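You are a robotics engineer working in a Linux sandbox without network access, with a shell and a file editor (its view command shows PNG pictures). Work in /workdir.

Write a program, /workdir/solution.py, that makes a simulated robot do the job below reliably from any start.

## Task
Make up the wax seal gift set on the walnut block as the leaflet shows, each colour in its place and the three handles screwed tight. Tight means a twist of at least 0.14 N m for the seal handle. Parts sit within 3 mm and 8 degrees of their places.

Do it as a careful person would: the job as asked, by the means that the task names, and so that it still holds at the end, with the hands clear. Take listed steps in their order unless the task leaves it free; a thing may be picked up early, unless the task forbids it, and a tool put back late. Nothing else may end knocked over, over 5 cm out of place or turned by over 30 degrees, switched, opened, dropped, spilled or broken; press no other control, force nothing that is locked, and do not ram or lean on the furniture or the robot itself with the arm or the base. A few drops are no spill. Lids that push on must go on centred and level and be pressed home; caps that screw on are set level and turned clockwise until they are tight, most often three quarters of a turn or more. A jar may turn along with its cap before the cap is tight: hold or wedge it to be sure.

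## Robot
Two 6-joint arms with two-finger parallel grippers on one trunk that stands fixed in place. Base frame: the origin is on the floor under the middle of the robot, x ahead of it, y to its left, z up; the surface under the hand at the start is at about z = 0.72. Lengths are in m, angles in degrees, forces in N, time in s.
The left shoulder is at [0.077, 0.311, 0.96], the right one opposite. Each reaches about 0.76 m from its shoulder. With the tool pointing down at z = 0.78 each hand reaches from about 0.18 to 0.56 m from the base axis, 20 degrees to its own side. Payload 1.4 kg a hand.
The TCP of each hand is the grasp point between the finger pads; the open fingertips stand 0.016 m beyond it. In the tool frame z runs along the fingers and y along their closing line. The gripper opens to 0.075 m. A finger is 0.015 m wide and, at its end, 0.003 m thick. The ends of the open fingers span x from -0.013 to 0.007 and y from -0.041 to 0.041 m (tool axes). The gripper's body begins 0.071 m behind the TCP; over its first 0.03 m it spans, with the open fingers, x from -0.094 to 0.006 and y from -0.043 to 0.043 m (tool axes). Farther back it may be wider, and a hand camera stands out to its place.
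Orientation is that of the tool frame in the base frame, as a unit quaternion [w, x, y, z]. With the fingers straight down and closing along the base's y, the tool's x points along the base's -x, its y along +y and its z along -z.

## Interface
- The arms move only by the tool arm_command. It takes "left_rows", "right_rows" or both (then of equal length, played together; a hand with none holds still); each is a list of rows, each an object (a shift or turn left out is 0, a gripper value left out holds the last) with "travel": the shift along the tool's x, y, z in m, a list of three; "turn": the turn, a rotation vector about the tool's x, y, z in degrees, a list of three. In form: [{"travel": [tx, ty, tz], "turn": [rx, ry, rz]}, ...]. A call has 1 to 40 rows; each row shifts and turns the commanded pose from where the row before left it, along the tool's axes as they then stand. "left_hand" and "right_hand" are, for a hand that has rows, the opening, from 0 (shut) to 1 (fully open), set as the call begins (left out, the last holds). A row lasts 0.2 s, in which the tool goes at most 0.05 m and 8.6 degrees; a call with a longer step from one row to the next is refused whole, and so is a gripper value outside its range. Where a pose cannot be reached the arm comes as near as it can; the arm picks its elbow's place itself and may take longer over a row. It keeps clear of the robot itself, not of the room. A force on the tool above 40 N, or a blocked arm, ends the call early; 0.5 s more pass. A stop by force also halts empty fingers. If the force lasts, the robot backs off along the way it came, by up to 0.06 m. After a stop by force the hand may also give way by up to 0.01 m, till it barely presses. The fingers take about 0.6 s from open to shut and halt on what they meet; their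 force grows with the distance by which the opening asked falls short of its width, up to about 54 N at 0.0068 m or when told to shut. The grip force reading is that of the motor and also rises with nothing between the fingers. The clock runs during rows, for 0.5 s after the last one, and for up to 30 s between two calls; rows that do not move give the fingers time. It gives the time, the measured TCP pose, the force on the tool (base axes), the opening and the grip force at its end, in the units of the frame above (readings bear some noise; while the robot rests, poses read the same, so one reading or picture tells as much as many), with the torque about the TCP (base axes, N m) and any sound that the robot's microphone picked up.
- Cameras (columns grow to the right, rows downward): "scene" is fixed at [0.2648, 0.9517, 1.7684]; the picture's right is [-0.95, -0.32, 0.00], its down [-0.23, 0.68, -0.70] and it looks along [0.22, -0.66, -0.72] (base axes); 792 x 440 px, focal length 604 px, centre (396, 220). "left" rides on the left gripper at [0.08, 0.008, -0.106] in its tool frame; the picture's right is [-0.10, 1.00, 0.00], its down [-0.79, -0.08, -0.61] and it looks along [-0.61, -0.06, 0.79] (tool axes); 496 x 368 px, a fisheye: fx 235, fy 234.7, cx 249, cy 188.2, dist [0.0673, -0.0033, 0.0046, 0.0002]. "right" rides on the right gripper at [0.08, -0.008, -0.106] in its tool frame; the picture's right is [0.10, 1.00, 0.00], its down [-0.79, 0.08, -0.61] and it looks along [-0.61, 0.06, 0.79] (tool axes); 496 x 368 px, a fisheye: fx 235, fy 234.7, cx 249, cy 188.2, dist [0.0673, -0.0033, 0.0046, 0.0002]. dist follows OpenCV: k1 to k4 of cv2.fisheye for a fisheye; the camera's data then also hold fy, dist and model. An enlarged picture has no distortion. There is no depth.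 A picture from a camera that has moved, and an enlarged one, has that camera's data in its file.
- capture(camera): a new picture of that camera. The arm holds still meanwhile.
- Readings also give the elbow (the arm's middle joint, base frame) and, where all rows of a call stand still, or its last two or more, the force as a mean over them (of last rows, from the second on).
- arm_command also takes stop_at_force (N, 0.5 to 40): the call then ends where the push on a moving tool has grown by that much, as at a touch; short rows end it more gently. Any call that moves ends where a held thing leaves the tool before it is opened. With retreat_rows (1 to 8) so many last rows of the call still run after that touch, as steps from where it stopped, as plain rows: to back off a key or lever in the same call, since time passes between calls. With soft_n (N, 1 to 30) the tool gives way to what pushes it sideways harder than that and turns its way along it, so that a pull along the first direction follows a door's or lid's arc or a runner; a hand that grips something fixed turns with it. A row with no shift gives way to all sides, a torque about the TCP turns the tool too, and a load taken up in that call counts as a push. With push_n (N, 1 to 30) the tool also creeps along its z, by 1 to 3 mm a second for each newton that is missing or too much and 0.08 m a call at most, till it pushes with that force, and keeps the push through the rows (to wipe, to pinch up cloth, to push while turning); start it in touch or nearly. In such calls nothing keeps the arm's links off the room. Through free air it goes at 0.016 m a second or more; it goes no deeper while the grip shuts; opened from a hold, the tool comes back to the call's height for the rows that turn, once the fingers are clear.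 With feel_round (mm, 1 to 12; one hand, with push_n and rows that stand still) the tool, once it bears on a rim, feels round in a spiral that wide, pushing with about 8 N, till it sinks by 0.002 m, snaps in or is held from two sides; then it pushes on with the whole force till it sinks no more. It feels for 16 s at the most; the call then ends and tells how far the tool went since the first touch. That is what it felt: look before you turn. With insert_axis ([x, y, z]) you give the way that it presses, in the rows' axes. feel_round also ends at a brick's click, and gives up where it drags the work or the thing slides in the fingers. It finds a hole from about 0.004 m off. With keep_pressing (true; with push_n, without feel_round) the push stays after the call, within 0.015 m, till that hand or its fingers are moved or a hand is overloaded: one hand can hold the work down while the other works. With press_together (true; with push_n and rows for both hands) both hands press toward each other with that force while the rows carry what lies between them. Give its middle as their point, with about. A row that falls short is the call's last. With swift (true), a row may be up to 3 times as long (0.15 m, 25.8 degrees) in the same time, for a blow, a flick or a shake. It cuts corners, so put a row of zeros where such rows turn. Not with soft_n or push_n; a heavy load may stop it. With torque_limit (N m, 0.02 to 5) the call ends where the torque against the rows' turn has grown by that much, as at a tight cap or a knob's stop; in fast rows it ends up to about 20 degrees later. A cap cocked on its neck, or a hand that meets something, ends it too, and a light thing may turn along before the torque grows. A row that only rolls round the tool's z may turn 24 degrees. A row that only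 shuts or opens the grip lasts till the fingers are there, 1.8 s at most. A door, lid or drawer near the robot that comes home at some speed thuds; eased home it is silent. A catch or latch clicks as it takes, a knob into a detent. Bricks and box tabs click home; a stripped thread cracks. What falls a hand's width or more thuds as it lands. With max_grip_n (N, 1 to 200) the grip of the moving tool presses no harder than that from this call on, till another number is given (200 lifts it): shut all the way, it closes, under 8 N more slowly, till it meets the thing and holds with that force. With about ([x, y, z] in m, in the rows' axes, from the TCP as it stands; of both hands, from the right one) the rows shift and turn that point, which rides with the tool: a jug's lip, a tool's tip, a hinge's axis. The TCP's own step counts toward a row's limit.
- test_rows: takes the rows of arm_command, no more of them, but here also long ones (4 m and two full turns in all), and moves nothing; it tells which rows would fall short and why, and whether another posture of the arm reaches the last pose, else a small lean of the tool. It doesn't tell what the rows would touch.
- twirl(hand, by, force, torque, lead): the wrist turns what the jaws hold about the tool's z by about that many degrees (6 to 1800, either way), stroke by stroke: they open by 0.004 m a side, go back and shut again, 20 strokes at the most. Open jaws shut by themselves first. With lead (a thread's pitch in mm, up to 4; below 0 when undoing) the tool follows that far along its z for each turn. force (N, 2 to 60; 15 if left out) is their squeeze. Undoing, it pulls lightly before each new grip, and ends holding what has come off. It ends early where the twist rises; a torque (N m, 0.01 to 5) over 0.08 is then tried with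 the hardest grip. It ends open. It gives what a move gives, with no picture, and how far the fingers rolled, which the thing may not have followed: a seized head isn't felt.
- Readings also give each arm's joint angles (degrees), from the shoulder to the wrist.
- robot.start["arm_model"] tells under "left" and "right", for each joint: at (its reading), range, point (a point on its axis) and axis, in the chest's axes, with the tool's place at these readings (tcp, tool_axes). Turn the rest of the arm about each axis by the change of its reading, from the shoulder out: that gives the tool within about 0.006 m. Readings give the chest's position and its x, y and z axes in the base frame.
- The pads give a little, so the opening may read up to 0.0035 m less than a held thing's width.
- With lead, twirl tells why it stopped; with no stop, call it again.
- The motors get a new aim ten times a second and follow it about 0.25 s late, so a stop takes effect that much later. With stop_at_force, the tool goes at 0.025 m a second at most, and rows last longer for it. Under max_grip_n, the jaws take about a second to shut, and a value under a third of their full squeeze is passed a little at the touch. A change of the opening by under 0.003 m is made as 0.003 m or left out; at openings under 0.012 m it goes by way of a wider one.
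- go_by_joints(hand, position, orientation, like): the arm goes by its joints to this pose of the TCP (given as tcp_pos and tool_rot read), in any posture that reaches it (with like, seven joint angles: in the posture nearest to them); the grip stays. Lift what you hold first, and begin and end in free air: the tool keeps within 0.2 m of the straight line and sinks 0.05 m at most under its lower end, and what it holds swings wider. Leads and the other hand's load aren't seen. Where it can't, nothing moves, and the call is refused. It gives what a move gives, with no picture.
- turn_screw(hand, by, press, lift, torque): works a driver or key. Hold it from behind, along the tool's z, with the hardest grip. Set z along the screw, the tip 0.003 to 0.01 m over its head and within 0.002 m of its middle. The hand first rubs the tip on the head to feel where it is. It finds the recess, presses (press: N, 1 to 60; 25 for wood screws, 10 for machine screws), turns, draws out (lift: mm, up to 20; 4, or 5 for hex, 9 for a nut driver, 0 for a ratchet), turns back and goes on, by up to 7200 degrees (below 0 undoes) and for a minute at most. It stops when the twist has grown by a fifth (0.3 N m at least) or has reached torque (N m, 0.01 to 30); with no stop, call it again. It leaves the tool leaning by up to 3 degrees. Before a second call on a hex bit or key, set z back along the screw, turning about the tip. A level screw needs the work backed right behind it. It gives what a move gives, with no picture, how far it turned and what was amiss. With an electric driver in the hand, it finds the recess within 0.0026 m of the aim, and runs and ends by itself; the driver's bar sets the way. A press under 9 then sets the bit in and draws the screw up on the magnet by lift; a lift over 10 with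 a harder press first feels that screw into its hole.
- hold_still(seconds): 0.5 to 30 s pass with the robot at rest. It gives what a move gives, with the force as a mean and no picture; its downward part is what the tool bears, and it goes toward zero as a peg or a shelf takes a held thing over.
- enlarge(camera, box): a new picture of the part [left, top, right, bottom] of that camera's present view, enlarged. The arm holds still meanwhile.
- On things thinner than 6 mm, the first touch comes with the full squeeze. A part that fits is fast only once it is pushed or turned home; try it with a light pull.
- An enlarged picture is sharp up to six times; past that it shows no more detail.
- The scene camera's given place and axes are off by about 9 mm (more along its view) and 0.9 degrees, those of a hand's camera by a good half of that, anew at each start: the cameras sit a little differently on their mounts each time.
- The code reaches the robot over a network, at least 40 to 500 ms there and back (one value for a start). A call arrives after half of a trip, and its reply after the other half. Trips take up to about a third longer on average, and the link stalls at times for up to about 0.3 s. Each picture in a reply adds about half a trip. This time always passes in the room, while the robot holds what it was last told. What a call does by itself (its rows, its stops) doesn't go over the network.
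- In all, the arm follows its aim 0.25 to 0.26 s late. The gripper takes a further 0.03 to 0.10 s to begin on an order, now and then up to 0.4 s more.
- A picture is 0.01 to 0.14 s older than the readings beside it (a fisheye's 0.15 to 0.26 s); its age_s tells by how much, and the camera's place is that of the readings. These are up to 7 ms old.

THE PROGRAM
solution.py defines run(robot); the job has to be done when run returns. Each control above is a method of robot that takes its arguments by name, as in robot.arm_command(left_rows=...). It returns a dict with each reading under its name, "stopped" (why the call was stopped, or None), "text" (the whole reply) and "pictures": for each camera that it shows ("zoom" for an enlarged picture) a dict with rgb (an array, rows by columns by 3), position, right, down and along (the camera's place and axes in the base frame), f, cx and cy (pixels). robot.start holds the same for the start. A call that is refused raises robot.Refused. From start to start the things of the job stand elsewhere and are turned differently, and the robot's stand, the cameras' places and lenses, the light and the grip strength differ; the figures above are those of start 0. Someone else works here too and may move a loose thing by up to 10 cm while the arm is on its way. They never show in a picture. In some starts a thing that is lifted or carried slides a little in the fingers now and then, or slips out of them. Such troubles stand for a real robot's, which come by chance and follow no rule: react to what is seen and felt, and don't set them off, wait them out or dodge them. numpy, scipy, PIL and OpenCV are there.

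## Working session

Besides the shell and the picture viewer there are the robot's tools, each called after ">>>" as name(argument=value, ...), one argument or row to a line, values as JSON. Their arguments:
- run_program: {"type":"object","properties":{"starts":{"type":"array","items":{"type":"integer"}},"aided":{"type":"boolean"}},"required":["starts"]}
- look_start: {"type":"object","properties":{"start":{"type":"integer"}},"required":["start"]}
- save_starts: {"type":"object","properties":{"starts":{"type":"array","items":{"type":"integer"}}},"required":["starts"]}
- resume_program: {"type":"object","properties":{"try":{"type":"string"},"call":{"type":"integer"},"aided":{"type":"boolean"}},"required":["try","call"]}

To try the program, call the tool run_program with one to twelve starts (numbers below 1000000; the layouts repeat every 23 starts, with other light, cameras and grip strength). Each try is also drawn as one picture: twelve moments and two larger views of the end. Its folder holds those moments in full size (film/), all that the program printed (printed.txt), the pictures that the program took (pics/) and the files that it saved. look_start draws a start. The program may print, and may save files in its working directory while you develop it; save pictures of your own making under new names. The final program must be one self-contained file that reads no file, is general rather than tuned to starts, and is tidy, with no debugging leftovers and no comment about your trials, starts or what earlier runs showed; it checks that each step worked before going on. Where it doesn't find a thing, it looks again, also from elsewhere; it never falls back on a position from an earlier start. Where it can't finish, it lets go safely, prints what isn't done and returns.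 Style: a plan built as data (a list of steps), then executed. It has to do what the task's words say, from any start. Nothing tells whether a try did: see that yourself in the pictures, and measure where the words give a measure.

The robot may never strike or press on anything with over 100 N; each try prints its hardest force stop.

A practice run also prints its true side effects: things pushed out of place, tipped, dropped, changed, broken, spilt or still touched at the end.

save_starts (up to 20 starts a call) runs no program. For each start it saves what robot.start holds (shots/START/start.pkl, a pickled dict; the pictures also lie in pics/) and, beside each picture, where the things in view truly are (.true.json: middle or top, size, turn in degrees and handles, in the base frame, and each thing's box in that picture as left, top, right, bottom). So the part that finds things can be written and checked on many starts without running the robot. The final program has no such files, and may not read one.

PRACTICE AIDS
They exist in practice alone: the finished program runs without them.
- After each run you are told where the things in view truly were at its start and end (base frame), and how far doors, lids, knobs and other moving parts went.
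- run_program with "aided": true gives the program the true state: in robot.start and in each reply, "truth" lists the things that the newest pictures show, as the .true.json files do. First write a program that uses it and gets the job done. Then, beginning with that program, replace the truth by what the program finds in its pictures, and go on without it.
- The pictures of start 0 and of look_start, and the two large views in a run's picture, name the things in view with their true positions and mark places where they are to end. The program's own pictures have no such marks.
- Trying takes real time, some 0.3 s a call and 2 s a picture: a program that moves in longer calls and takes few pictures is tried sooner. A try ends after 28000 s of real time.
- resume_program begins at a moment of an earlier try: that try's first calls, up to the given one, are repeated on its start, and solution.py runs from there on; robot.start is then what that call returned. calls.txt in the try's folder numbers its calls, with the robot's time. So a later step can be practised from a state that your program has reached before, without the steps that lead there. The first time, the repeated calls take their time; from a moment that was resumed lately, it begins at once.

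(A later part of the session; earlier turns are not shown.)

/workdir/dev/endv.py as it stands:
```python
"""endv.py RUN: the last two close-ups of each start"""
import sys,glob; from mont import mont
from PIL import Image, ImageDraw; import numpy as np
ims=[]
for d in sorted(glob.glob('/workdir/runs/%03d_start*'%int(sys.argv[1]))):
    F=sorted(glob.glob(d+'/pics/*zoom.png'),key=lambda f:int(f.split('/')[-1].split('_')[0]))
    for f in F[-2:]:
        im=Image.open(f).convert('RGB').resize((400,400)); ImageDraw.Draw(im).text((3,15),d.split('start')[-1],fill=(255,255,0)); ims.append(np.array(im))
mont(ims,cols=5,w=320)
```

```bash
cd /workdir/dev; cat plan.py work.py
```

```text
# ---------------------------------------------------------------- planning

MARGINS = (0, 1, 3, 7, 14)
NARROW_GAP = 3 * MM
HOVER = 45 * MM
SET_DOWN, MAKESHIFT, RAKING = 4.0, 3.0, 14.0


def gripper_points():
    """Points on the gripper, their margins' grades, and how far each moves along y with the opening and the grip."""
    rows = []
    for shape, side in ((FINGERS[-1], -0.5), (FINGERS[1], 0.5), (BODY, 0)):
        grade = 1 + (shape.surface[:, 2] < 4 * MM) + (shape.surface[:, 2] < -25 * MM)
        cells = np.round(shape.surface / np.array([0, 3.5, 7, 18])[grade, None] / MM)
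        for i in np.unique(np.c_[cells, grade], axis=0, return_index=True)[1]:
            rows += [(*shape.surface[i], grade[i], side, 0)] + [(*shape.surface[i], 1, 0, side)] * int(grade[i] == 1)
    return np.array(rows)


GRIPPER = gripper_points()


class Obstacles:
    """The things on the table, each layer with a wider margin round them."""

    def __init__(self, things):
        self.relief = Relief(things, GROUND.heights)
        self.layers = np.array([self.relief.widened(mm).heights + mm * MM for mm in MARGINS])

    def touches(self, points, layer, allowed=0.0):
        return (points[..., 2] + allowed < self.layers[(layer, *self.relief.cells(points))]).any(-1)

    def crowding(self, T, opening, width):
        """A cost for tool poses: 0 with ample room, more as the gripper nears things, infinite where it meets them."""
        points = GRIPPER[:, :3] + Y * (np.outer(opening, GRIPPER[:, 4]) + np.outer(width, GRIPPER[:, 5]))[..., None]
        points = points @ T[:, :3, :3].transpose(0, 2, 1) + T[:, None, :3, 3]
        grade = GRIPPER[:, 3].astype(int)
        near_leaflet = (points[..., 0] - 0.4 * (points[..., 2] - TABLE) - 0.15).max(1).clip(0, 0.1)
        yielding = np.outer((opening - width) * T[:, 2, 1], -GRIPPER[:, 4]).clip(0, 5 * MM)
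        return np.where(self.touches(points, 0, 0.5 * MM + yielding), np.inf,
                        3 * self.touches(points, grade) + 0.7 * self.touches(points, grade + 1) + 10 * near_leaflet)

    def effort(self, hand, poses, opening, width):
        """A cost for tool poses that also counts how hard they are to reach."""
        T = poses.reshape(-1, 4, 4)
        opening, width = (np.broadcast_to(v, poses.shape[:-2]).ravel() for v in (opening, width))
        cost = np.full(len(T), np.inf)
        open_to = np.flatnonzero((T[:, 2, :3] @ BODY.corners.T).min(1) + T[:, 2, 3] > TABLE)
        room = np.minimum(hand.room(T[open_to]) - 8 * abs(T[open_to, 2, 1]), hand.room(hovering(T[open_to], HOVER)) + 3)
        open_to, room = open_to[room > 7], room[room > 7]
        cost[open_to] = np.interp(room, [7, 12, 20, 45], [4, 2, 0.6, 0])
        across = -SIDE[hand.name] * apply(inv(hand.base), T[:, :3, 3])[:, 1]
        cost += np.interp(across, [0.05, 0.15, 0.25], [0, 1, 30])
        cost += np.interp(abs(T[:, 2, 1]), [0, 0.25, 0.5, 0.7, 0.8, 0.95], [0, 0.1, 0.9, 2.9, 8, 25])
        for i in np.array_split(open_to, len(open_to) // 500 + 1):
            cost[i] += self.crowding(T[i], opening[i], width[i])
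        return cost.reshape(poses.shape[:-2])

    def risk(self, hand, path, opening):
        """A cost for leading the gripper and its load along a path."""
        points = GRIPPER[:, :3] + Y * (opening * GRIPPER[:, 4:5] + hand.width * GRIPPER[:, 5:6])
        if hand.load:
            points = np.r_[points, apply(inv(hand.load.hold), hand.load.part.form.shape.surface)]
        poses = np.array([hand.pose] + [T for A, B in zip([hand.pose] + path, path) for T in between(A, B, 0.01, 3)])
        points = points @ poses[:, :3, :3].transpose(0, 2, 1) + poses[:, None, :3, 3]
        return (10 * self.touches(points, 2) + self.touches(points, 4, -15 * MM)).sum() + 0.05 * len(poses)

    def risk_at(self, T, opening):
        return self.touches(apply(T, GRIPPER[:, :3] + Y * opening * GRIPPER[:, 4:].sum(1, keepdims=True)), 4, -15 * MM)

    def is_free(self, spot, radius):
        low, high = (self.relief.cells(spot + d) for d in (-radius, radius))
        return self.relief.heights[low[0]:high[0], low[1]:high[1]].max() < TABLE + MM


def hovering(T, height):
    """Tool poses drawn back upward, without moving toward either finger."""
    closing, back = T[..., :3, 1], T.copy()
    back[..., :3, 3] += height * unit(Z - closing * closing[..., 2:])
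    return back


def remote(hands, point):
    return min(length(hand.outward(point)) for hand in hands) > 0.64


@cache
def grips(form):
    """The tool's poses on a part: the ways to hold it, and the ways to take it that lead to them."""
    holds, takes, finger = [], [], FINGERS[1].surface
    for pinch in form.pinches:
        for lean in pinch.angles:
            local = tool_pose([0, 0, 0], 0, lean) @ shift(-PADS if pinch.depth is None else np.array([-0.5, 0, -12.5]) * MM)
            if pinch.depth is not None:
                x, _, z = apply(local, finger).T
                local = shift(-Z * (z[abs(x) < 13 * MM].min() + pinch.depth * MM)) @ local
            width, cost = pinch.width * MM, pinch.cost + (pinch.depth is not None) * ((lean - 15) / 75) ** 2
            ways = [(0, pinch.gap * MM, 0), (0, NARROW_GAP, 0.8)]
            ways += [(side * skew, NARROW_GAP + skew / 8 * MM, skew / 8) for side in (-1, 1) for skew in pinch.skews]
            for skew, gap, extra in ways:
                askew = turn(X * skew, -Z * (pinch.depth or 0) * MM / 2)
                takes.append((pinch.place @ askew @ local, width + 2 * gap, cost + extra, len(holds)))
            holds.append((pinch.place @ local, width, cost))
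    return [np.array(column) for column in zip(*holds)], [np.array(column) for column in zip(*takes)]


Take = namedtuple("Take", "hand grip hold opening width cost makeshift")
Rake = namedtuple("Rake", "hand grip path opening cost")


class Route:
    """How a part gets to its goal: straight, or by being set down on the table and taken anew."""

    def __init__(self, form, goal, hands, obstacles=None):
        self.form, self.goal, self.hands, self.obstacles = form, goal, hands, obstacles
        (self.holds, self.widths, self.hold_costs), self.takes = grips(form)

    def placing(self, hand, poses, holds, widths):
        """The cost of each hold on the part at each pose, for each of its turns."""
        tools = self.form.turns[:, None] @ holds
        costs = [self.obstacles.effort(hand, T @ tools, widths + 2 * NARROW_GAP, widths) for T in poses.reshape(-1, 4, 4)]
        return np.reshape(costs, poses.shape[:-2] + tools.shape[:2])

    def arriving(self, hand, holds, widths, height=0):
        """The same at the goal. There a poor view counts too, and so does a stretched arm."""
        tools = self.goal @ self.form.turns[:, None] @ holds
        poor_view = np.interp(angle((tools @ hand.mount)[..., :3, 3] - self.goal[:3, 3], Z), *self.form.views)
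        stretched = np.interp(hand.ease(tools), [STRETCHED, BENT_ELBOW + 3], [6, 0])
        return self.placing(hand, shift(height * Z) @ self.goal, holds, widths) + poor_view + stretched

    @cached_property
    def stops(self):
        """Poses in which to let go over free spots of the table; the first of each row is where the part settles."""
        form, stops = self.form, []
        for y in (-0.28, -0.14, 0, 0.14, 0.28):
            spots = [apply(self.hands[0].base, [x, y + aside, 0]) for x in (0.36, 0.32, 0.28) for aside in (0, 0.04, -0.04)]
            spot = next((s for s in spots if self.obstacles.is_free(s, form.shape.radius + 0.025)), None)
            for up, yaw in product(form.rests[:form.stable] if spot is not None else [], range(0, 360, 20)):
                T = attitude(form, up, yaw, spot)
                if all(form.apart(T, row[0]) > 5 or length(T[:2, 3] - row[0][:2, 3]) > 0.1 for row in stops[-36:]):
                    row = [T @ turn(tip * (up is form.rests[0]), form.shape.middle) for tip in [0 * X] + form.tips]
                    stops.append([shift(Z * (TABLE + (3 if i else 0.5) * MM - apply(P, form.shape.corners)[:, 2].min())) @ P
                                  for i, P in enumerate(row)])
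        return np.array(stops).reshape(-1, 1 + len(form.tips), 4, 4)

    def letting_go(self, hand, holds, widths):
        tipped = (np.arange(self.stops.shape[1]) > 0)[:, None, None]
        return self.placing(hand, self.stops, holds, widths) + tipped + SET_DOWN

    @cached_property
    def direct(self):
        return {hand: np.where(self.hold_costs < MAKESHIFT, self.arriving(hand, self.holds, self.widths).min(0), np.inf)
                for hand in self.hands}

    @cached_property
    def onward(self):
        """The cost that remains from each hold, and from each stop."""
        letting = {hand: self.letting_go(hand, self.holds, self.widths).min(2) for hand in self.hands}
        from_hold = dict(self.direct)
        for _ in range(3):
            from_stop = np.min([(letting[hand][:, 0] - SET_DOWN + self.hold_costs + from_hold[hand]).min(1)
                                for hand in self.hands], 0)
            for hand in self.hands:
                by_stop = (letting[hand].min(1) + from_stop[:, None]).min(0, initial=np.inf)
                from_hold[hand] = np.minimum(self.direct[hand], by_stop)
        return from_hold, from_stop

    def take(self, T, surcharge):
        """The best way to take the part where it lies, or to rake it first. surcharge adds to the cost of a hand's poses."""
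        poses, openings, costs, hold = self.takes
        on_part = self.form.turns[:, None] @ poses
        taking = {hand: self.obstacles.effort(hand, T @ on_part, openings, self.widths[hold]) + costs
                  + surcharge(hand, T @ on_part) for hand in self.hands}

        def best(remaining):
            hand = min(self.hands, key=lambda h: (taking[h] + remaining[h][hold]).min())
            total = taking[hand] + remaining[hand][hold]
            k, i = np.unravel_index(total.argmin(), total.shape)
            return total[k, i], Take(hand, on_part[k, i], self.form.turns[k] @ self.holds[hold[i]], openings[i],
                                     self.widths[hold[i]], taking[hand][k, i], self.hold_costs[hold[i]] >= MAKESHIFT)

        total, take = best(self.direct)
        if total > SET_DOWN + 1.5:
            total, take = best(self.onward[0])
        take = take if total < np.inf else take._replace(cost=np.inf)
        if total == np.inf or remote(self.hands, apply(T, self.form.shape.middle)):
            return min(take, self.rake(T, surcharge), key=lambda way: way.cost)
        return take

    def rake(self, T, surcharge):
        """The best way to lay shut fingers flat over the crest of a far part and roll it nearer."""
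        surface, relief = apply(T, self.form.shape.surface), Relief([(self.form.shape, T)])
        crest = surface[surface[:, 2] > surface[:, 2].max() - 2 * MM].mean(0)
        overlaps, fingers, rakes = np.arange(-4, 27, 3) * MM, np.r_[FINGERS[-1].surface, FINGERS[1].surface], []
        for hand, aside, lean, roll in product(self.hands, range(-12, 13, 4), (56, 62, 68, 72), (-90, 90)):
            out = hand.outward(crest)
            flat = tool_pose(crest, bearing(out) + aside, lean) @ turn(Z * roll) @ shift(-16 * MM * Z)
            poses = np.array([shift(unit(out) * overlap) @ flat for overlap in overlaps])
            poses[:, 2, 3] -= [relief.gap(apply(P, fingers)).min() + 8 * MM for P in poses]
            blocked = self.obstacles.touches(surface - unit(out) * (overlaps - overlaps[0])[:, None, None], 4, (MARGINS[4] + 3) * MM)
            costs = RAKING + np.interp(hand.room(poses), [2.5, 15], [1.5, 0], left=np.inf) - overlaps / (6 * MM) + 6 * blocked
            costs += self.obstacles.crowding(poses, *np.zeros((2, len(poses)))) / 2 + abs(unit(out) @ T[:3, 2])
            k = 2 + costs[2:].argmin()
            path = [inv(T) @ shift(unit(out) * (overlaps[i] - overlaps[k])) @ poses[i] for i in range(k, -1, -1)]
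            rakes.append(Rake(hand, path[0], path, 0, costs[k] + surcharge(hand, poses[k])))
        return min(rakes, key=lambda r: r.cost)

    def put(self, hand, hold, width, makeshift):
        """Where to bring the part as it is held: a pose or None, and whether that is the goal, which a makeshift hold rules out."""
        holds, widths = hold[None], np.array([width])
        at_goal = self.arriving(hand, holds, widths, 3 * MM)[:, 0] + (np.inf if makeshift else 0)
        best = at_goal.min(), self.goal @ self.form.turns[at_goal.argmin()], True
        if best[0] > SET_DOWN + 1 and len(self.stops):
            total = self.letting_go(hand, holds, widths)[..., 0] + self.onward[1].clip(0, 50)[:, None, None]
            stop, tip, k = np.unravel_index(total.argmin(), total.shape)
            best = min(best, (total.min(), self.stops[stop, tip] @ self.form.turns[k], False), key=lambda b: b[0])
        return best[1] if best[0] < np.inf else None, best[2]


# ---------------------------------------------------------------- the work

ON_STUD, SCREWED_HOME, STUD_TOP = 21 * MM, 16 * MM, 25 * MM
PRESS, FARTHER = 5 * MM, (0, 0, 4, 0, -3, 8)
STROKE_OPENING, STROKE_GRIP, STROKE_PACE, TWIST = 43 * MM, 45, 6, 0.2


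def seat_of(pocket):
    return shift(np.r_[np.array(POCKETS[pocket][0]) * MM, -POCKET_DEPTH])


def highest_corner(form, T, goal):
    """How far the underside of a part is above where it belongs, at the most."""
    home = apply(nearest_turn(form, goal, T), form.shape.corners)
    return (apply(T, form.shape.corners) - home)[home[:, 2] < goal[2, 3] + MM, 2].max()


def spiral(radius):
    """Level shifts that wind outward to a radius in mm."""
    return [0.24 * MM * a * np.array([np.cos(a), np.sin(a), 0]) for a in np.sqrt(np.arange(0, (radius / 0.24) ** 2, 11))]


def resting_pose(hand):
    return hand.base @ tool_pose([0.3, 0.45 * SIDE[hand.name], 0.96])


class Bench:
    """The two hands, and what they know of the things on the table."""

    def __init__(self, robot):
        self.hands = [Hand(robot, name) for name in SIDE]
        self.sightings, self.placed, self.upset = [], {}, set()
        self.failed_grips, self.misses, self.blocked = [], Counter(), []

    def fixed(self, but=()):
        return [(PARTS[name].form.shape, T) for name, T in self.placed.items() if name not in but]

    def loose(self, but=None):
        others = [s for s in self.sightings if not (but and s.part is but.part and rivals(s, but))]
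        return [(s.part.form.shape, s.pose) for s in others if s.score > LIKELY]

    def things(self):
        return self.fixed() + self.loose()

    # Getting about

    def travel(self, hand, T, opening=None):
        """Brings a hand to a pose, with the other hand out of the way."""
        for other in self.hands:
            if other is not hand:
                self.park(other)
        self.fly(hand, T, opening)

    def fly(self, hand, T, opening=None):
        """Moves as high over the things as it has to."""
        obstacles, hand.error = Obstacles(self.things()), np.zeros((2, 3))
< truncated lines 278-493 >
...e.opening)
            found = self.search(hand, middle_of(part, seen.pose), 0.075)
            found = [s for s in found if s.part is part and s.score > max(LIKELY, 0.5 * seen.score)]
            if all(part.form.apart(s.pose, seen.pose) > 60 for s in found):
                self.failed_grips.append(seen.pose @ take.grip)
            if found:
                seen = max(found, key=lambda s: s.score)
            else:
                self.lose(part, seen.pose)
                seen, hand = self.find(part), None
        raise Setback(f"the {part.name} is not seen the same way twice")

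    def scoop(self, hand, form, grip, take):
        """With slanting jaws, sets the lower fingertip on the ground, slides it up to a part and keeps it down."""
        side = -int(np.sign(grip[2, 1]))
        finger = apply(grip @ shift(side * Y * take.opening / 2), FINGERS[side].corners)
        ahead = unit(-side * grip[:3, 1] * [1, 1, 0])
        touching = shift(-Z * (SURFACE.gap(finger).min() + MM)) @ grip
        path = [shift(ahead * mm * MM) @ touching for mm in form.scooping]
        hand.follow(between(hand.pose, path[0], 4 * MM) + path, pressing=True)
        for mm in (3, 5, 7):
            if hand.read("contact_force")[2] < 9:
                hand.follow([shift(-Z * mm * MM) @ path[-1]], pressing=True)

    def draw_near(self, rake, T):
        path = [T @ P for P in rake.path]
        down, up = ([shift(Z * mm * MM) @ P for mm in range(3, 25, 3)] for P in (path[0], path[-1]))
        rake.hand.move(down[-1], 10 * MM)
        rake.hand.follow(down[::-1] + path + up, elbow=ELBOW_KINK + 5)

    def pick_up(self, part, goal):
        """Takes a part. Where grips keep missing, it tries farther and nearer, which the camera is least sure of."""
        for _ in range(8):
            take, seen, route = self.approach(part, goal)
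            if isinstance(take, Take):
                break
            self.draw_near(take, seen.pose)
        else:
            raise Setback(f"the {part.name} stays out of reach")
        hand, grip = take.hand, seen.pose @ take.grip
        sight = unit(middle_of(part, seen.pose) - (hand.pose @ hand.mount)[:3, 3])
        grip = shift(sight * FARTHER[self.misses[part.name] % len(FARTHER)] * MM) @ grip
        self.failed_grips.append(grip)
        self.misses[part.name] += 1
        hand.move(hovering(grip, 24 * MM), opening=take.opening)
        if take.makeshift and abs(grip[2, 1]) > 0.38:
            self.scoop(hand, part.form, grip, take)
        else:
            hand.move(grip, 5 * MM, stop_at_force=10)
        hand.shut(part.form.squeeze)
        give = part.form.squeeze * PAD_GIVE
        excess = hand.width + give - take.width
        if not -3.5 < excess / MM < (6.5 if take.makeshift else 3.5):
            raise Setback(f"the fingers have missed the {part.name}")
        hand.load = Load(part, take.hold, take.width + excess / 2)
        self.sightings = [s for s in self.sightings if s.part is not part or (s.score > LIKELY and not rivals(s, seen))]
        hand.move(shift(0.015 * Z) @ hovering(hand.pose, HOVER - 0.015))
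        hand.load = Load(part, part.form.as_felt(take.hold, hand.width + give), hand.width + give)
        self.watch(hand, first=True)
        self.failed_grips.pop()
        del self.misses[part.name]
        return take, route

    def release(self, hand):
        hand.open(hand.load.width + 2 * NARROW_GAP + MM)
        self.withdraw(hand)

    def set_down(self, hand, T):
        part, hold, _ = hand.load
        self.travel(hand, shift(Z * 0.04) @ T @ hold)
        with suppress(Setback):
            self.watch(hand)
        hand.move(shift(Z * 0.02) @ T @ hand.load.hold)
        down = shift(Z * (TABLE - PRESS - apply(T, part.form.shape.corners)[:, 2].min())) @ T @ hand.load.hold
        hand.move(down, 4 * MM, pressing=True)
        if hand.pose[2, 3] > down[2, 3] + 3 * PRESS:
            self.blocked.append((part.form.shape, T))
            raise Setback(f"the {part.name} does not come down on the table")
        self.release(hand)
        self.lose(part, T)

    def fetch(self, part, goal):
        """Gets a part into a hand in such a way that it can be put at its goal."""
        for _ in range(5):
            take, route = self.pick_up(part, goal)
            hand = take.hand
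            T, arrived = route.put(hand, hand.load.hold, hand.load.width, take.makeshift)
            if T is None:
                raise Setback(f"the {part.name} is held awkwardly")
            if arrived:
                return hand, T
            self.set_down(hand, T)
        raise Setback(f"the {part.name} does not come to lie handily")

    def gather(self):
        """Brings in the handles that lie far off or behind the block, while none stands on it in the arms' way."""
        def awkward(point):
            return remote(self.hands, point) or (point[0] > 0.075 and abs(point[1]) < 0.15)

        for part in [part for part in PARTS.values() if part.form is HANDLE]:
            seen = max((s for s in self.sightings if s.part is part), key=lambda s: s.score, default=None)
            if seen and awkward(middle_of(part, seen.pose)):
                take, route = self.pick_up(part, seat_of("square pocket") @ shift(Z * ON_STUD))
                T, _ = route.put(take.hand, take.hand.load.hold, take.hand.load.width, makeshift=True)
                if T is None:
                    raise Setback(f"there is no place for the {part.name}")
                self.set_down(take.hand, T)
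                self.find(part)

    def insert(self, hand, goal, depth):
        """Lines the held part up over its goal, where a rim stands this high, and lowers it home.

        A stick that catches on the rim with one end is tried again toward the other. Otherwise a part that catches
        feels round, also nearer and farther, which the camera is least sure of."""
        part, obstacles, spot = hand.load.part, Obstacles(self.things()), middle_of(hand.load.part, goal)
        aside, downhill = np.zeros(3), None

        def above(height):
            return shift(Z * height + aside) @ goal @ hand.load.hold

        self.travel(hand, above(depth + 25 * MM))
        T = self.watch(hand)
        away = unit((spot - (hand.pose @ hand.mount)[:3, 3]) * [1, 1, 0])
        skid = part.form.skid * unit(2 * unit(hand.pose[:3, 2] * [1, 1, 0]) + unit(hand.outward(spot)))
        for farther, radius in ((0, 0), (0, 3), (0, 4.5), (-2, 3), (4, 3), (-2, 4.5)):
            step, radius = (farther * away, radius) if downhill is None else (2 * downhill, 0)
            goal, aside = nearest_turn(part.form, goal, T), aside + step * MM
            crowding = obstacles.crowding(above(depth - MM)[None], *np.full((2, 1), hand.width))
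            stretched = hand.ease(nudged(above(depth), *-hand.error)) < STRETCHED + 3
            if crowding == np.inf or hand.room(above(0)) < 2 or (radius and stretched):
                break
            hand.follow([above(depth + mm * MM) for mm in (14, 9, 4)])
            self.watch(hand, spot)
            down = [above(z) for z in np.linspace(depth + 3 * MM, depth - PRESS, 4)]
            hand.follow(down + [shift(p - skid) @ down[-1] for p in spiral(radius)] + [above(-2.5 * MM)], pressing=True)
            T = self.watch(hand, spot)
            is_low = highest_corner(part.form, T, goal) < max(depth / 2, 3.2 * MM * bool(radius))
            if is_low and length(middle_of(part, T)[:2] - spot[:2]) < 5 * MM:
                return goal
            downhill = -np.sign(T[2, 0] * T[0, 0]) * X if part.form is STICK and abs(T[2, 0]) > 0.03 else None
        if part.form is HANDLE or highest_corner(part.form, T, goal) > depth + 3 * MM:
            raise Setback(f"the {part.name} does not go in")
        return goal

    def put(self, name, goal, depth):
        part = PARTS[name]
        hand, goal = self.fetch(part, goal)
        self.placed[name] = self.insert(hand, goal, depth)
        self.sightings = [s for s in self.sightings if s.part is not part]
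        self.release(hand)
        return hand

    def lay(self, name, pocket):
        if name not in self.placed:
            hand, part = self.put(name, seat_of(pocket), POCKET_DEPTH), PARTS[name]
            view = self.observe(hand, middle_of(part, self.placed[name]), part.form.shape.radius + 0.03, [name])
            if not self.sits(view, hand, name):
                self.check(name)

    def recover(self):
        """After a setback, sets down what is still held and takes the hands out of the things."""
        for hand in self.hands:
            if hand.holding:
                with suppress(Setback):
                    self.put_aside(hand)
            if hand.holding:
                with suppress(Setback):
                    hand.move(shift(Z * (TABLE - hand.pose[2, 3])) @ hand.pose, 5 * MM, stop_at_force=8, pressing=True)
            if hand.load:
                self.lose(hand.load.part, hand.carried()[0][1])
            if hand.anchors and not hand.parked:
                with suppress(Setback):
                    hand.open(max(hand.width + 8 * MM, 15 * MM))
                    self.withdraw(hand)

    def put_aside(self, hand):
        hand.move(shift(Z * 0.03) @ hand.pose)
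        part, hold, width = hand.load
        T, _ = Route(part.form, HERE, self.hands, Obstacles(self.things() + self.blocked)).put(hand, hold, width, makeshift=True)
        if T is not None:
            self.set_down(hand, T)

    # Screwing

    def in_sight(self, eye, name, die, radius):
        """Whether the other parts leave a view of where a handle meets its die."""
        joint = apply(self.placed[die], ring(polygon(4, radius), SCREWED_HOME))
        return not concealed(eye, joint, self.fixed([name, die])).any()

    def stroke(self, name, die):
        """The hand and the poses for a long clockwise stroke round a standing handle, with steep fingers if possible."""
        obstacles, options = Obstacles(self.fixed([name]) + self.loose()), []
        bulb = shift(np.r_[self.placed[name][:2, 3], 58 * MM + (ON_STUD + SCREWED_HOME) / 2 - POCKET_DEPTH])
        for hand, lean in product(self.hands, range(10, 56, 5)):
            poses = np.array([bulb @ tool_pose([0, 0, 0], heading, lean) @ shift(-PADS) for heading in range(720, 0, -6)])
            back = poses @ shift(-HOVER * Z)
            elbow = np.minimum(hand.angles(poses), hand.angles(back))[:, 2]
            free = (hand.room(poses) > 12) & (hand.room(back) > 6) & (elbow > BENT_ELBOW + 3)
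            free[free] = obstacles.crowding(poses[free], *np.outer([STROKE_OPENING, 27 * MM], np.ones(free.sum()))) < 2.5
            for first, last in np.flatnonzero(np.diff(np.r_[False, free, False])).reshape(-1, 2):
                spare = max(0, last - first - 25) // 2
                run = poses[first + spare:last - spare]
                while len(run) and not self.in_sight((run[-1] @ hand.mount)[:3, 3], name, die, 11 * MM):
                    run = run[:-1]
                options += [(min(len(run), 25) - np.interp(lean, [0, 40, 55], [0, 5, 16]), hand, run)] * int(len(run) > 5)
        if not options:
            self.look_again(bulb[:3, 3])
            raise Setback(f"there is no room to turn the {name}")
        return max(options, key=lambda o: o[0])[1:]

    def examine(self, hand, name, die):
        """Looks how far a handle has gone down on its die, unless another part is in the way."""
        seat, blockers = self.placed[die], hand.gripper() + self.fixed([name, die])
        view = self.observe(hand, seat[:3, 3] + 0.03 * Z, 0.06, [name], anchor=False)
        if self.in_sight(view.eye, name, die, 6 * MM):
            D, _ = refit(view, PARTS[die], seat, blockers + [(HANDLE.shape, self.placed[name])], 4, [0.7, 0.7, 3], np.zeros(3))
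            H, score = refit(view, PARTS[name], D @ inv(seat) @ self.placed[name], blockers, 3, [0.4, 0.4, 3], np.zeros(3))
            if score < LIKELY:
                raise Setback(f"the {name} does not show on its die")
            self.placed[name] = seat @ shift(Z * np.clip((inv(D) @ H)[2, 3], SCREWED_HOME, ON_STUD))

    def is_down(self, name, die):
        return self.placed[name][2, 3] - self.placed[die][2, 3] < SCREWED_HOME + 1.5 * MM

    def rehearse(self, hand, poses, name, die):
        """Goes backward along a stroke with open fingers, and tells the poses to aim at so as to follow it truly."""
        self.travel(hand, poses[-1] @ shift(-HOVER * Z), STROKE_OPENING)
        self.examine(hand, name, die)
        marks, errors = [len(poses) - 1, len(poses) // 2, 0], []
        for last, mark in zip(marks[:1] + marks, marks):
            hand.follow(between(hand.pose, poses[last], 10 * MM) + list(poses[mark:last][::-1]), STROKE_PACE)
            self.examine(hand, name, die)
            errors.append(hand.error)
        errors = interp1d(marks, errors, axis=0)(range(len(poses)))
        return np.array([nudged(T, *-error) for T, error in zip(poses, errors)])

    def twist(self, hand, poses, piece):
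        """Turns through a stroke piece by piece, and tells how far it got and whether the handle withstood."""
        for end in range(piece, len(poses) + piece - 1, piece):
            hand.follow(shift(-Z * PRESS) @ poses[end - piece + 1:end + 1], STROKE_PACE, pressing=True)
            if hand.read("wrist_torque")[2] > TWIST:
                return end, True
        return len(poses), False

    def screw_on(self, name, die):
        """Sets a handle on its die's stud and turns it stroke by stroke, till it has twice withstood the twist."""
        if self.amiss(name, slack=6 * MM):
            self.lose(PARTS[name], self.placed[name])
            self.check(die)
        if die not in self.placed:
            raise Setback(f"the {die} is not in its pocket")
        if name not in self.placed:
            self.upset.add(die)
            self.put(name, self.placed[die] @ shift(Z * ON_STUD), STUD_TOP - ON_STUD)
            self.upset.remove(die)
        hand, poses = self.stroke(name, die)
        poses, stops, turned = self.rehearse(hand, poses, name, die), 0, 0
        while turned < 3000 and stops < 4:
            hand.error = np.zeros((2, 3))
            hand.shut(STROKE_GRIP if turned < 2000 else 200)
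            if abs(hand.width - 26 * MM) > 3 * MM:
                raise Setback(f"the fingers have missed the {name}")
            end, withstood = self.twist(hand, poses, 5 if stops or self.is_down(name, die) else len(poses))
            hand.open(STROKE_OPENING)
            self.examine(hand, name, die)
            stops, turned = (stops + 1) * withstood, turned + 6 * end
            if stops > 1 and self.is_down(name, die):
                self.placed[name] = self.placed[die] @ shift(Z * SCREWED_HOME)
                with suppress(Setback):
                    self.withdraw(hand)
                return
            hand.error = np.zeros((2, 3))
            hand.follow(poses[end::-1], STROKE_PACE)
        raise Setback(f"the {name} does not get tight")
```

```bash
cd /workdir/dev; cat job.py tr.py; OMP_NUM_THREADS=1 python3 endv.py 54
```

```text
# ---------------------------------------------------------------- the job

Step = namedtuple("Step", "aim action arguments", defaults=[()])

STICKS = {"red stick": "slot 1", "green stick": "slot 2", "blue stick": "slot 3", "purple stick": "slot 4"}
LIGHT = {"tea light": "round pocket"}
DIES = {f"{shape} die": f"{shape} pocket" for shape in ("square", "hexagonal", "triangular")}
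SEALS = {"teal handle": "square die", "pink handle": "hexagonal die", "yellow handle": "triangular die"}

PLAN = [
    Step("the block found", Bench.find_block),
    Step("the table looked over", Bench.survey),
    *[Step(f"the {name} in {slot}", Bench.lay, (name, slot)) for name, slot in STICKS.items()],
    Step("the sticks checked", Bench.check, (*STICKS,)),
    *[Step(f"the {name} in the {pocket}", Bench.lay, (name, pocket)) for name, pocket in {**LIGHT, **DIES}.items()],
    Step("the tea light and the dies checked", Bench.check, (*LIGHT, *DIES)),
    Step("the handles within easy reach", Bench.gather),
    *[Step(f"the {name} tight on the {die}", Bench.screw_on, (name, die)) for name, die in SEALS.items()],
    Step("the whole set checked", Bench.check, (*PARTS,)),
]
ROUNDS = (8, 12)


def attempt(bench, step):
    try:
        step.action(bench, *step.arguments)
        return True
    except Exception as trouble:
        print(f"Setback on the way to {step.aim}: {trouble}")
        with suppress(Exception):
            bench.recover()
        return False


def run(robot):
    """Always does the first step that is still open; a part that comes loose opens its steps again.

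    A step that has failed too often is left for the next round."""
    bench, done, failures = Bench(robot), set(), Counter()
    for limit in ROUNDS:
        while step := next((s for s in (PLAN if PLAN[0] in done else PLAN[:1]) if s not in done and failures[s] < limit), None):
            worked = attempt(bench, step)
            failures[step] += not worked
            done = {s for s in done if bench.upset.isdisjoint(s.arguments)} | ({step} if worked else set())
            bench.upset.clear()
    for hand in bench.hands:
        with suppress(Setback, robot.Refused):
            if hand.anchors:
                bench.park(hand)
    for step in PLAN:
        if step not in done:
            print(f"Not done: {step.aim}")


# ---- development tracing
import pickle, time, base64, traceback
np.set_printoptions(precision=1, suppress=True, linewidth=250)
_T = dict(calls=0, t=0, truth=None, views=[], marks=[], f=open("trace.txt", "w", buffering=1), t0=time.process_time())
def note(*a): print("%3d %4.0f" % (_T["calls"], _T["t"]), *a, file=_T["f"])
def _p(T): return "%s r%s" % (T[:3, 3] * 1000, turn_of(T))
class Recorder:
    def __init__(s, robot):
        s.robot, s.start, s.Refused = robot, robot.start, robot.Refused
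        if RESUME:
            s.start = s.hold_still(seconds=.5)
            s.start["pictures"] = {n: s.capture(camera=n)["pictures"][n] for n in SIDE}
    def __getattr__(s, k):
        def call(**a):
            r = getattr(s.robot, k)(**a); _T["calls"] += 1; _T["t"] = r.get("time_s", _T["t"])
            if "truth" in r: _T["truth"] = [t for t in r["truth"] if "size" in t]
            if k == "arm_command":
                h = "left" if "left_rows" in a else "right"; F = np.array(r[h + "_contact_force"])
                odd = [l for l in r["text"].split("\n") if ":" not in l[:26] or any(w in l.lower() for w in ("sound", "hear", "short", "reach"))]
                odd = [l for l in odd if l.strip() and "joints allow" not in l]
                if r["stopped"] or odd or length(F) > 12: note("  !", h, "F", F, r["stopped"] or "", " | ".join(odd)[:260])
            return r
        return call
def _wrap(cls, name, after=None, before=None):
    f = getattr(cls, name)
    def g(self, *a, **k):
        b = before(self, *a, **k) if before else None
        r = f(self, *a, **k)
        if after: after(r, b, self, *a, **k)
        return r
    setattr(cls, name, g)
def _view(v, b, h, window):
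    v.rec = dict(call=_T["calls"], hand=h.name, window=list(window), pose=v.pose, f=v.f, centre=v.centre, items=[], truth=_T["truth"], reading=h.reading, base=h.base, bias=h.bias, mount=h.mount, width=h.width, joints=h.read("joint angles"), error=h.error, load=h.load and (h.load.part.name, h.load.hold))
    _T["views"].append(v.rec)
_wrap(Hand, "enlarge", _view)
_wrap(Hand, "calibrate", lambda r, b, h: note("calibrate", h.name, r, _p(inv(b) @ h.mount)), lambda h: h.mount)
_localise, _fit = localise, fit
def fit(*a, **k):
    r = _fit(*a, **k); _T["q"] = max(_T.get("q", 0), r[1]); return r
def localise(view, tool, point, placed, blockers):
    _T["q"] = 0; T, shown = _localise(view, tool, point, placed, blockers); r, p = offset(tool, T)
    if _T["q"]: note("   loc q%.2f shown%.2f" % (_T["q"], shown), r, p * 1000)
    view.rec["loc"], view.rec["shown"], view.rec["blockers"], view.rec["point"] = _T["q"], shown, len(blockers), point
    view.rec["placed"] = dict(_T["bench"].placed)
    if shown: view.rec["pose"] = T @ view.rec["mount"]
    return T, shown
_wrap(Bench, "__init__", lambda r, b, s, robot: _T.update(bench=s))
_orient = orient
def orient(view, tool, *a):
    _T["q"] = 0; r = _orient(view, tool, *a); _T["oriented"] = r and (_T["q"], tool); return r
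def _observed(v, b, s, h, *a, **k):
    v.rec["pose"] = v.pose
    if _T.get("oriented"): note("   board q%.2f" % _T["oriented"][0], offset(_T["oriented"][1], h.pose)[0], offset(_T["oriented"][1], h.pose)[1] * 1000)
    _T["oriented"] = None
_wrap(Bench, "observe", _observed)
def _learnt(r, b, h, tool, *a, **k):
    if len(h.anchors) > b[0]: note("   anchor", h.name, len(h.anchors), "innov", b[1][0], b[1][1] * 1000, "bias", h.bias, "base", inv(h.base)[:3, 3] * 1000)
_wrap(Hand, "correct", _learnt, lambda h, tool, *a, **k: (len(h.anchors), offset(h.reckoned(), tool)))
_detect = detect
def detect(view, *a):
    S = _detect(view, *a); view.rec["items"] += [(s.part.name, s.pose, s.score) for s in S]
    note("   see", "; ".join("%s %.2f %s t%.0f" % (s.part.name[:9], s.score, (middle_of(s.part, s.pose) * 1000).round().astype(int), angle(s.pose[:3, 2], Z)) + (" " + _near(s.part, s.pose)) * bool(s.distance < .3 and s.score > .4) for s in S))
    return S
_refit, _astray = refit, astray
def refit(view, part, T, *a, **k):
    r = _refit(view, part, T, *a, **k)
    view.rec["items"].append((part.name, *r)); d = offset(T @ shift(part.form.shape.middle), r[0] @ shift(part.form.shape.middle))
    note("   fit", part.name, "q%.2f" % r[1], "at", r[0][:3, 3] * 1000, "t%.1f" % angle(r[0][:3, 2], Z), "moved", d[0], d[1] * 1000, _near(part, r[0]))
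    return r
_inf = in_fingers
def in_fingers(view, part, *a, **k):
    r = _inf(view, part, *a, **k)
    if r[0] is not view.rec["items"][-1][1]: view.rec["items"].append((part.name, *r)); note("   fit", part.name, "q%.2f" % r[1], "at", r[0][:3, 3] * 1000, "t%.1f" % angle(r[0][:3, 2], Z), "chosen", _near(part, r[0]))
    return r
def astray(*a):
    r = _T["astray"] = _astray(*a); return r
def _near(part, T):
    if not _T["truth"]: return ""
    B = [t for v in _T["views"] for t in v["truth"] or [] if "walnut" in t["name"]]
    if not B: return ""
    o = np.array(B[0]["centre"]) + [0, 0, .01]; c = middle_of(part, T)
    t = min([t for t in _T["truth"] if part.name.split()[-1] in t["name"]], key=lambda t: length(t["centre"] - o - c), default=None)
    return "" if t is None else "TRUE%s t%s" % (((t["centre"] - o - c) * 1000).round().astype(int), t["tilt"])
def _take(k, b, R, T, sur):
    G = T @ k.grip
    if isinstance(k, Rake): return note(" RAKE", k.hand.name, "cost %.1f n%d lean%.0f room%.0f" % (k.cost, len(k.path), angle(G[:3, 2], -Z), k.hand.room(G)), "at", middle_of(PARTS["pink handle"], T) * 1000)
    note(" take", k.hand.name, "MAKESHIFT" * int(k.makeshift), "cost %.1f w%.0f open%.0f lean%.0f roll%.0f skew%.0f room%.0f" % (k.cost, k.width * 1000, k.opening * 1000, angle(G[:3, 2], -Z), angle(G[:3, 1], Z) - 90, length(offset(k.grip, k.hold)[0]), k.hand.room(G)))
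_wrap(Route, "take", _take)
_wrap(Bench, "draw_near", lambda r, *a: note(" DRAWN"))
_wrap(Route, "put", lambda r, *a, **k: note(" put", r[1], r[0] is not None and _p(r[0])))
_wrap(Hand, "shut", lambda r, b, h, f: note("  shut w%.1f g%s" % (h.width * 1000, h.read("finger_force")), "F", h.read("contact_force")))
_wrap(Bench, "sits", lambda r, b, s, v, h, n, *a: note(" sits", n, r, "%.1f" % (_T.get("astray", 0) * 1000)))
_wrap(Bench, "stroke", lambda r, b, s, n, d: note(" stroke", r[0].name, len(r[1]) * 6, "lean%.0f" % angle(r[1][0][:3, 2], -Z)))
_wrap(Bench, "examine", lambda r, b, s, h, n, d: note("  gap %.1f" % ((s.placed[n][2, 3] - s.placed[d][2, 3] - SCREWED_HOME) * 1000), "err", h.error[1] * 1000, "F", h.read("contact_force"), "M", h.read("wrist_torque")))
def _settled(r, b, h):
    d = length(h.reading[:3, 3] - b[0][:3, 3]) * 1000; _T.setdefault("settles", []).append((_T["calls"] - b[1], d))
    if _T["calls"] - b[1] > 2 or d > 3: note("   settle", h.name, _T["calls"] - b[1], "%.1f" % d, np.array(h.read("joint angles")).round().astype(int))
_wrap(Hand, "settle", _settled, lambda h: (h.reading, _T["calls"]))
_wrap(Hand, "follow", lambda r, b, h, poses, *a, **k: k.get("pressing") and note("  pressed", offset(poses[-1], h.pose)[1] * 1000, offset(poses[-1], h.pose)[0], "F", h.read("contact_force"), "M", h.read("wrist_torque"), "w%.1f" % (h.width * 1000)))
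_wrap(Hand, "follow", lambda r, b, h, poses, *a, **k: h.load and len(poses) == 3 and not k and note("  lag", offset(poses[-1], h.pose)[1] * 1000))
_hc = highest_corner
def highest_corner(*a):
    r = _hc(*a); note("  corner %.1f" % (r * 1000)); return r
import sys
_wrap(Bench, "recover", None, lambda s: note("RECOVER", "" if isinstance(sys.exc_info()[1], Setback) else "CRASH " + traceback.format_exc()))
_init = Setback.__init__
def _said(s, *a):
    note("SETBACK", *a); _init(s, *a); _T["setbacks"] = _T.get("setbacks", 0) + 1
    if _T["setbacks"] > LIMIT: raise _Enough
class _Enough(BaseException): pass
Setback.__init__ = _said
def _state(b):
    return dict(hands=[dict(mount=h.mount, base=h.base, error=h.error, bias=h.bias, doubt=h.doubt, aim=h.aim, anchors=list(h.anchors), parked=h.parked) for h in b.hands], sightings=[(s.part.name, s.pose, s.score, s.distance) for s in b.sightings], placed=dict(b.placed))
_attempt = attempt
def attempt(bench, step, *a, **k):
    i = PLAN.index(step)
    if RESUME:
        S = pickle.loads(base64.b64decode(RESUME))
        if i < S["step"] and not _T.get("resumed"): return True
        if i == S["step"] and not _T.get("resumed"):
            _T["resumed"] = True; _T["calls"] += S["call"]
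            for h, d in zip(bench.hands, S["hands"]): h.__dict__.update(d)
            bench.sightings = [Sighting(PARTS[n], *r) for n, *r in S["sightings"]]; bench.placed = S["placed"]
    if STEPS and i not in STEPS: return True
    note("STEP", i, step.aim, "cpu %.0f" % (time.process_time() - _T["t0"])); _T["marks"].append(dict(_state(bench), step=i, call=_T["calls"]))
    return _attempt(bench, step, *a, **k)
_run = run
def run(robot):
    try: _run(Recorder(robot))
    except _Enough: print("dev limit on setbacks")
    except Exception: note("CRASH", traceback.format_exc()); raise
    finally:
        note("END cpu %.0f rss %d" % (time.process_time() - _T["t0"], __import__("resource").getrusage(0).ru_maxrss / 1024)); pickle.dump(dict(views=_T["views"], marks=_T["marks"], settles=_T.get("settles")), open("log.pkl", "wb"))
```

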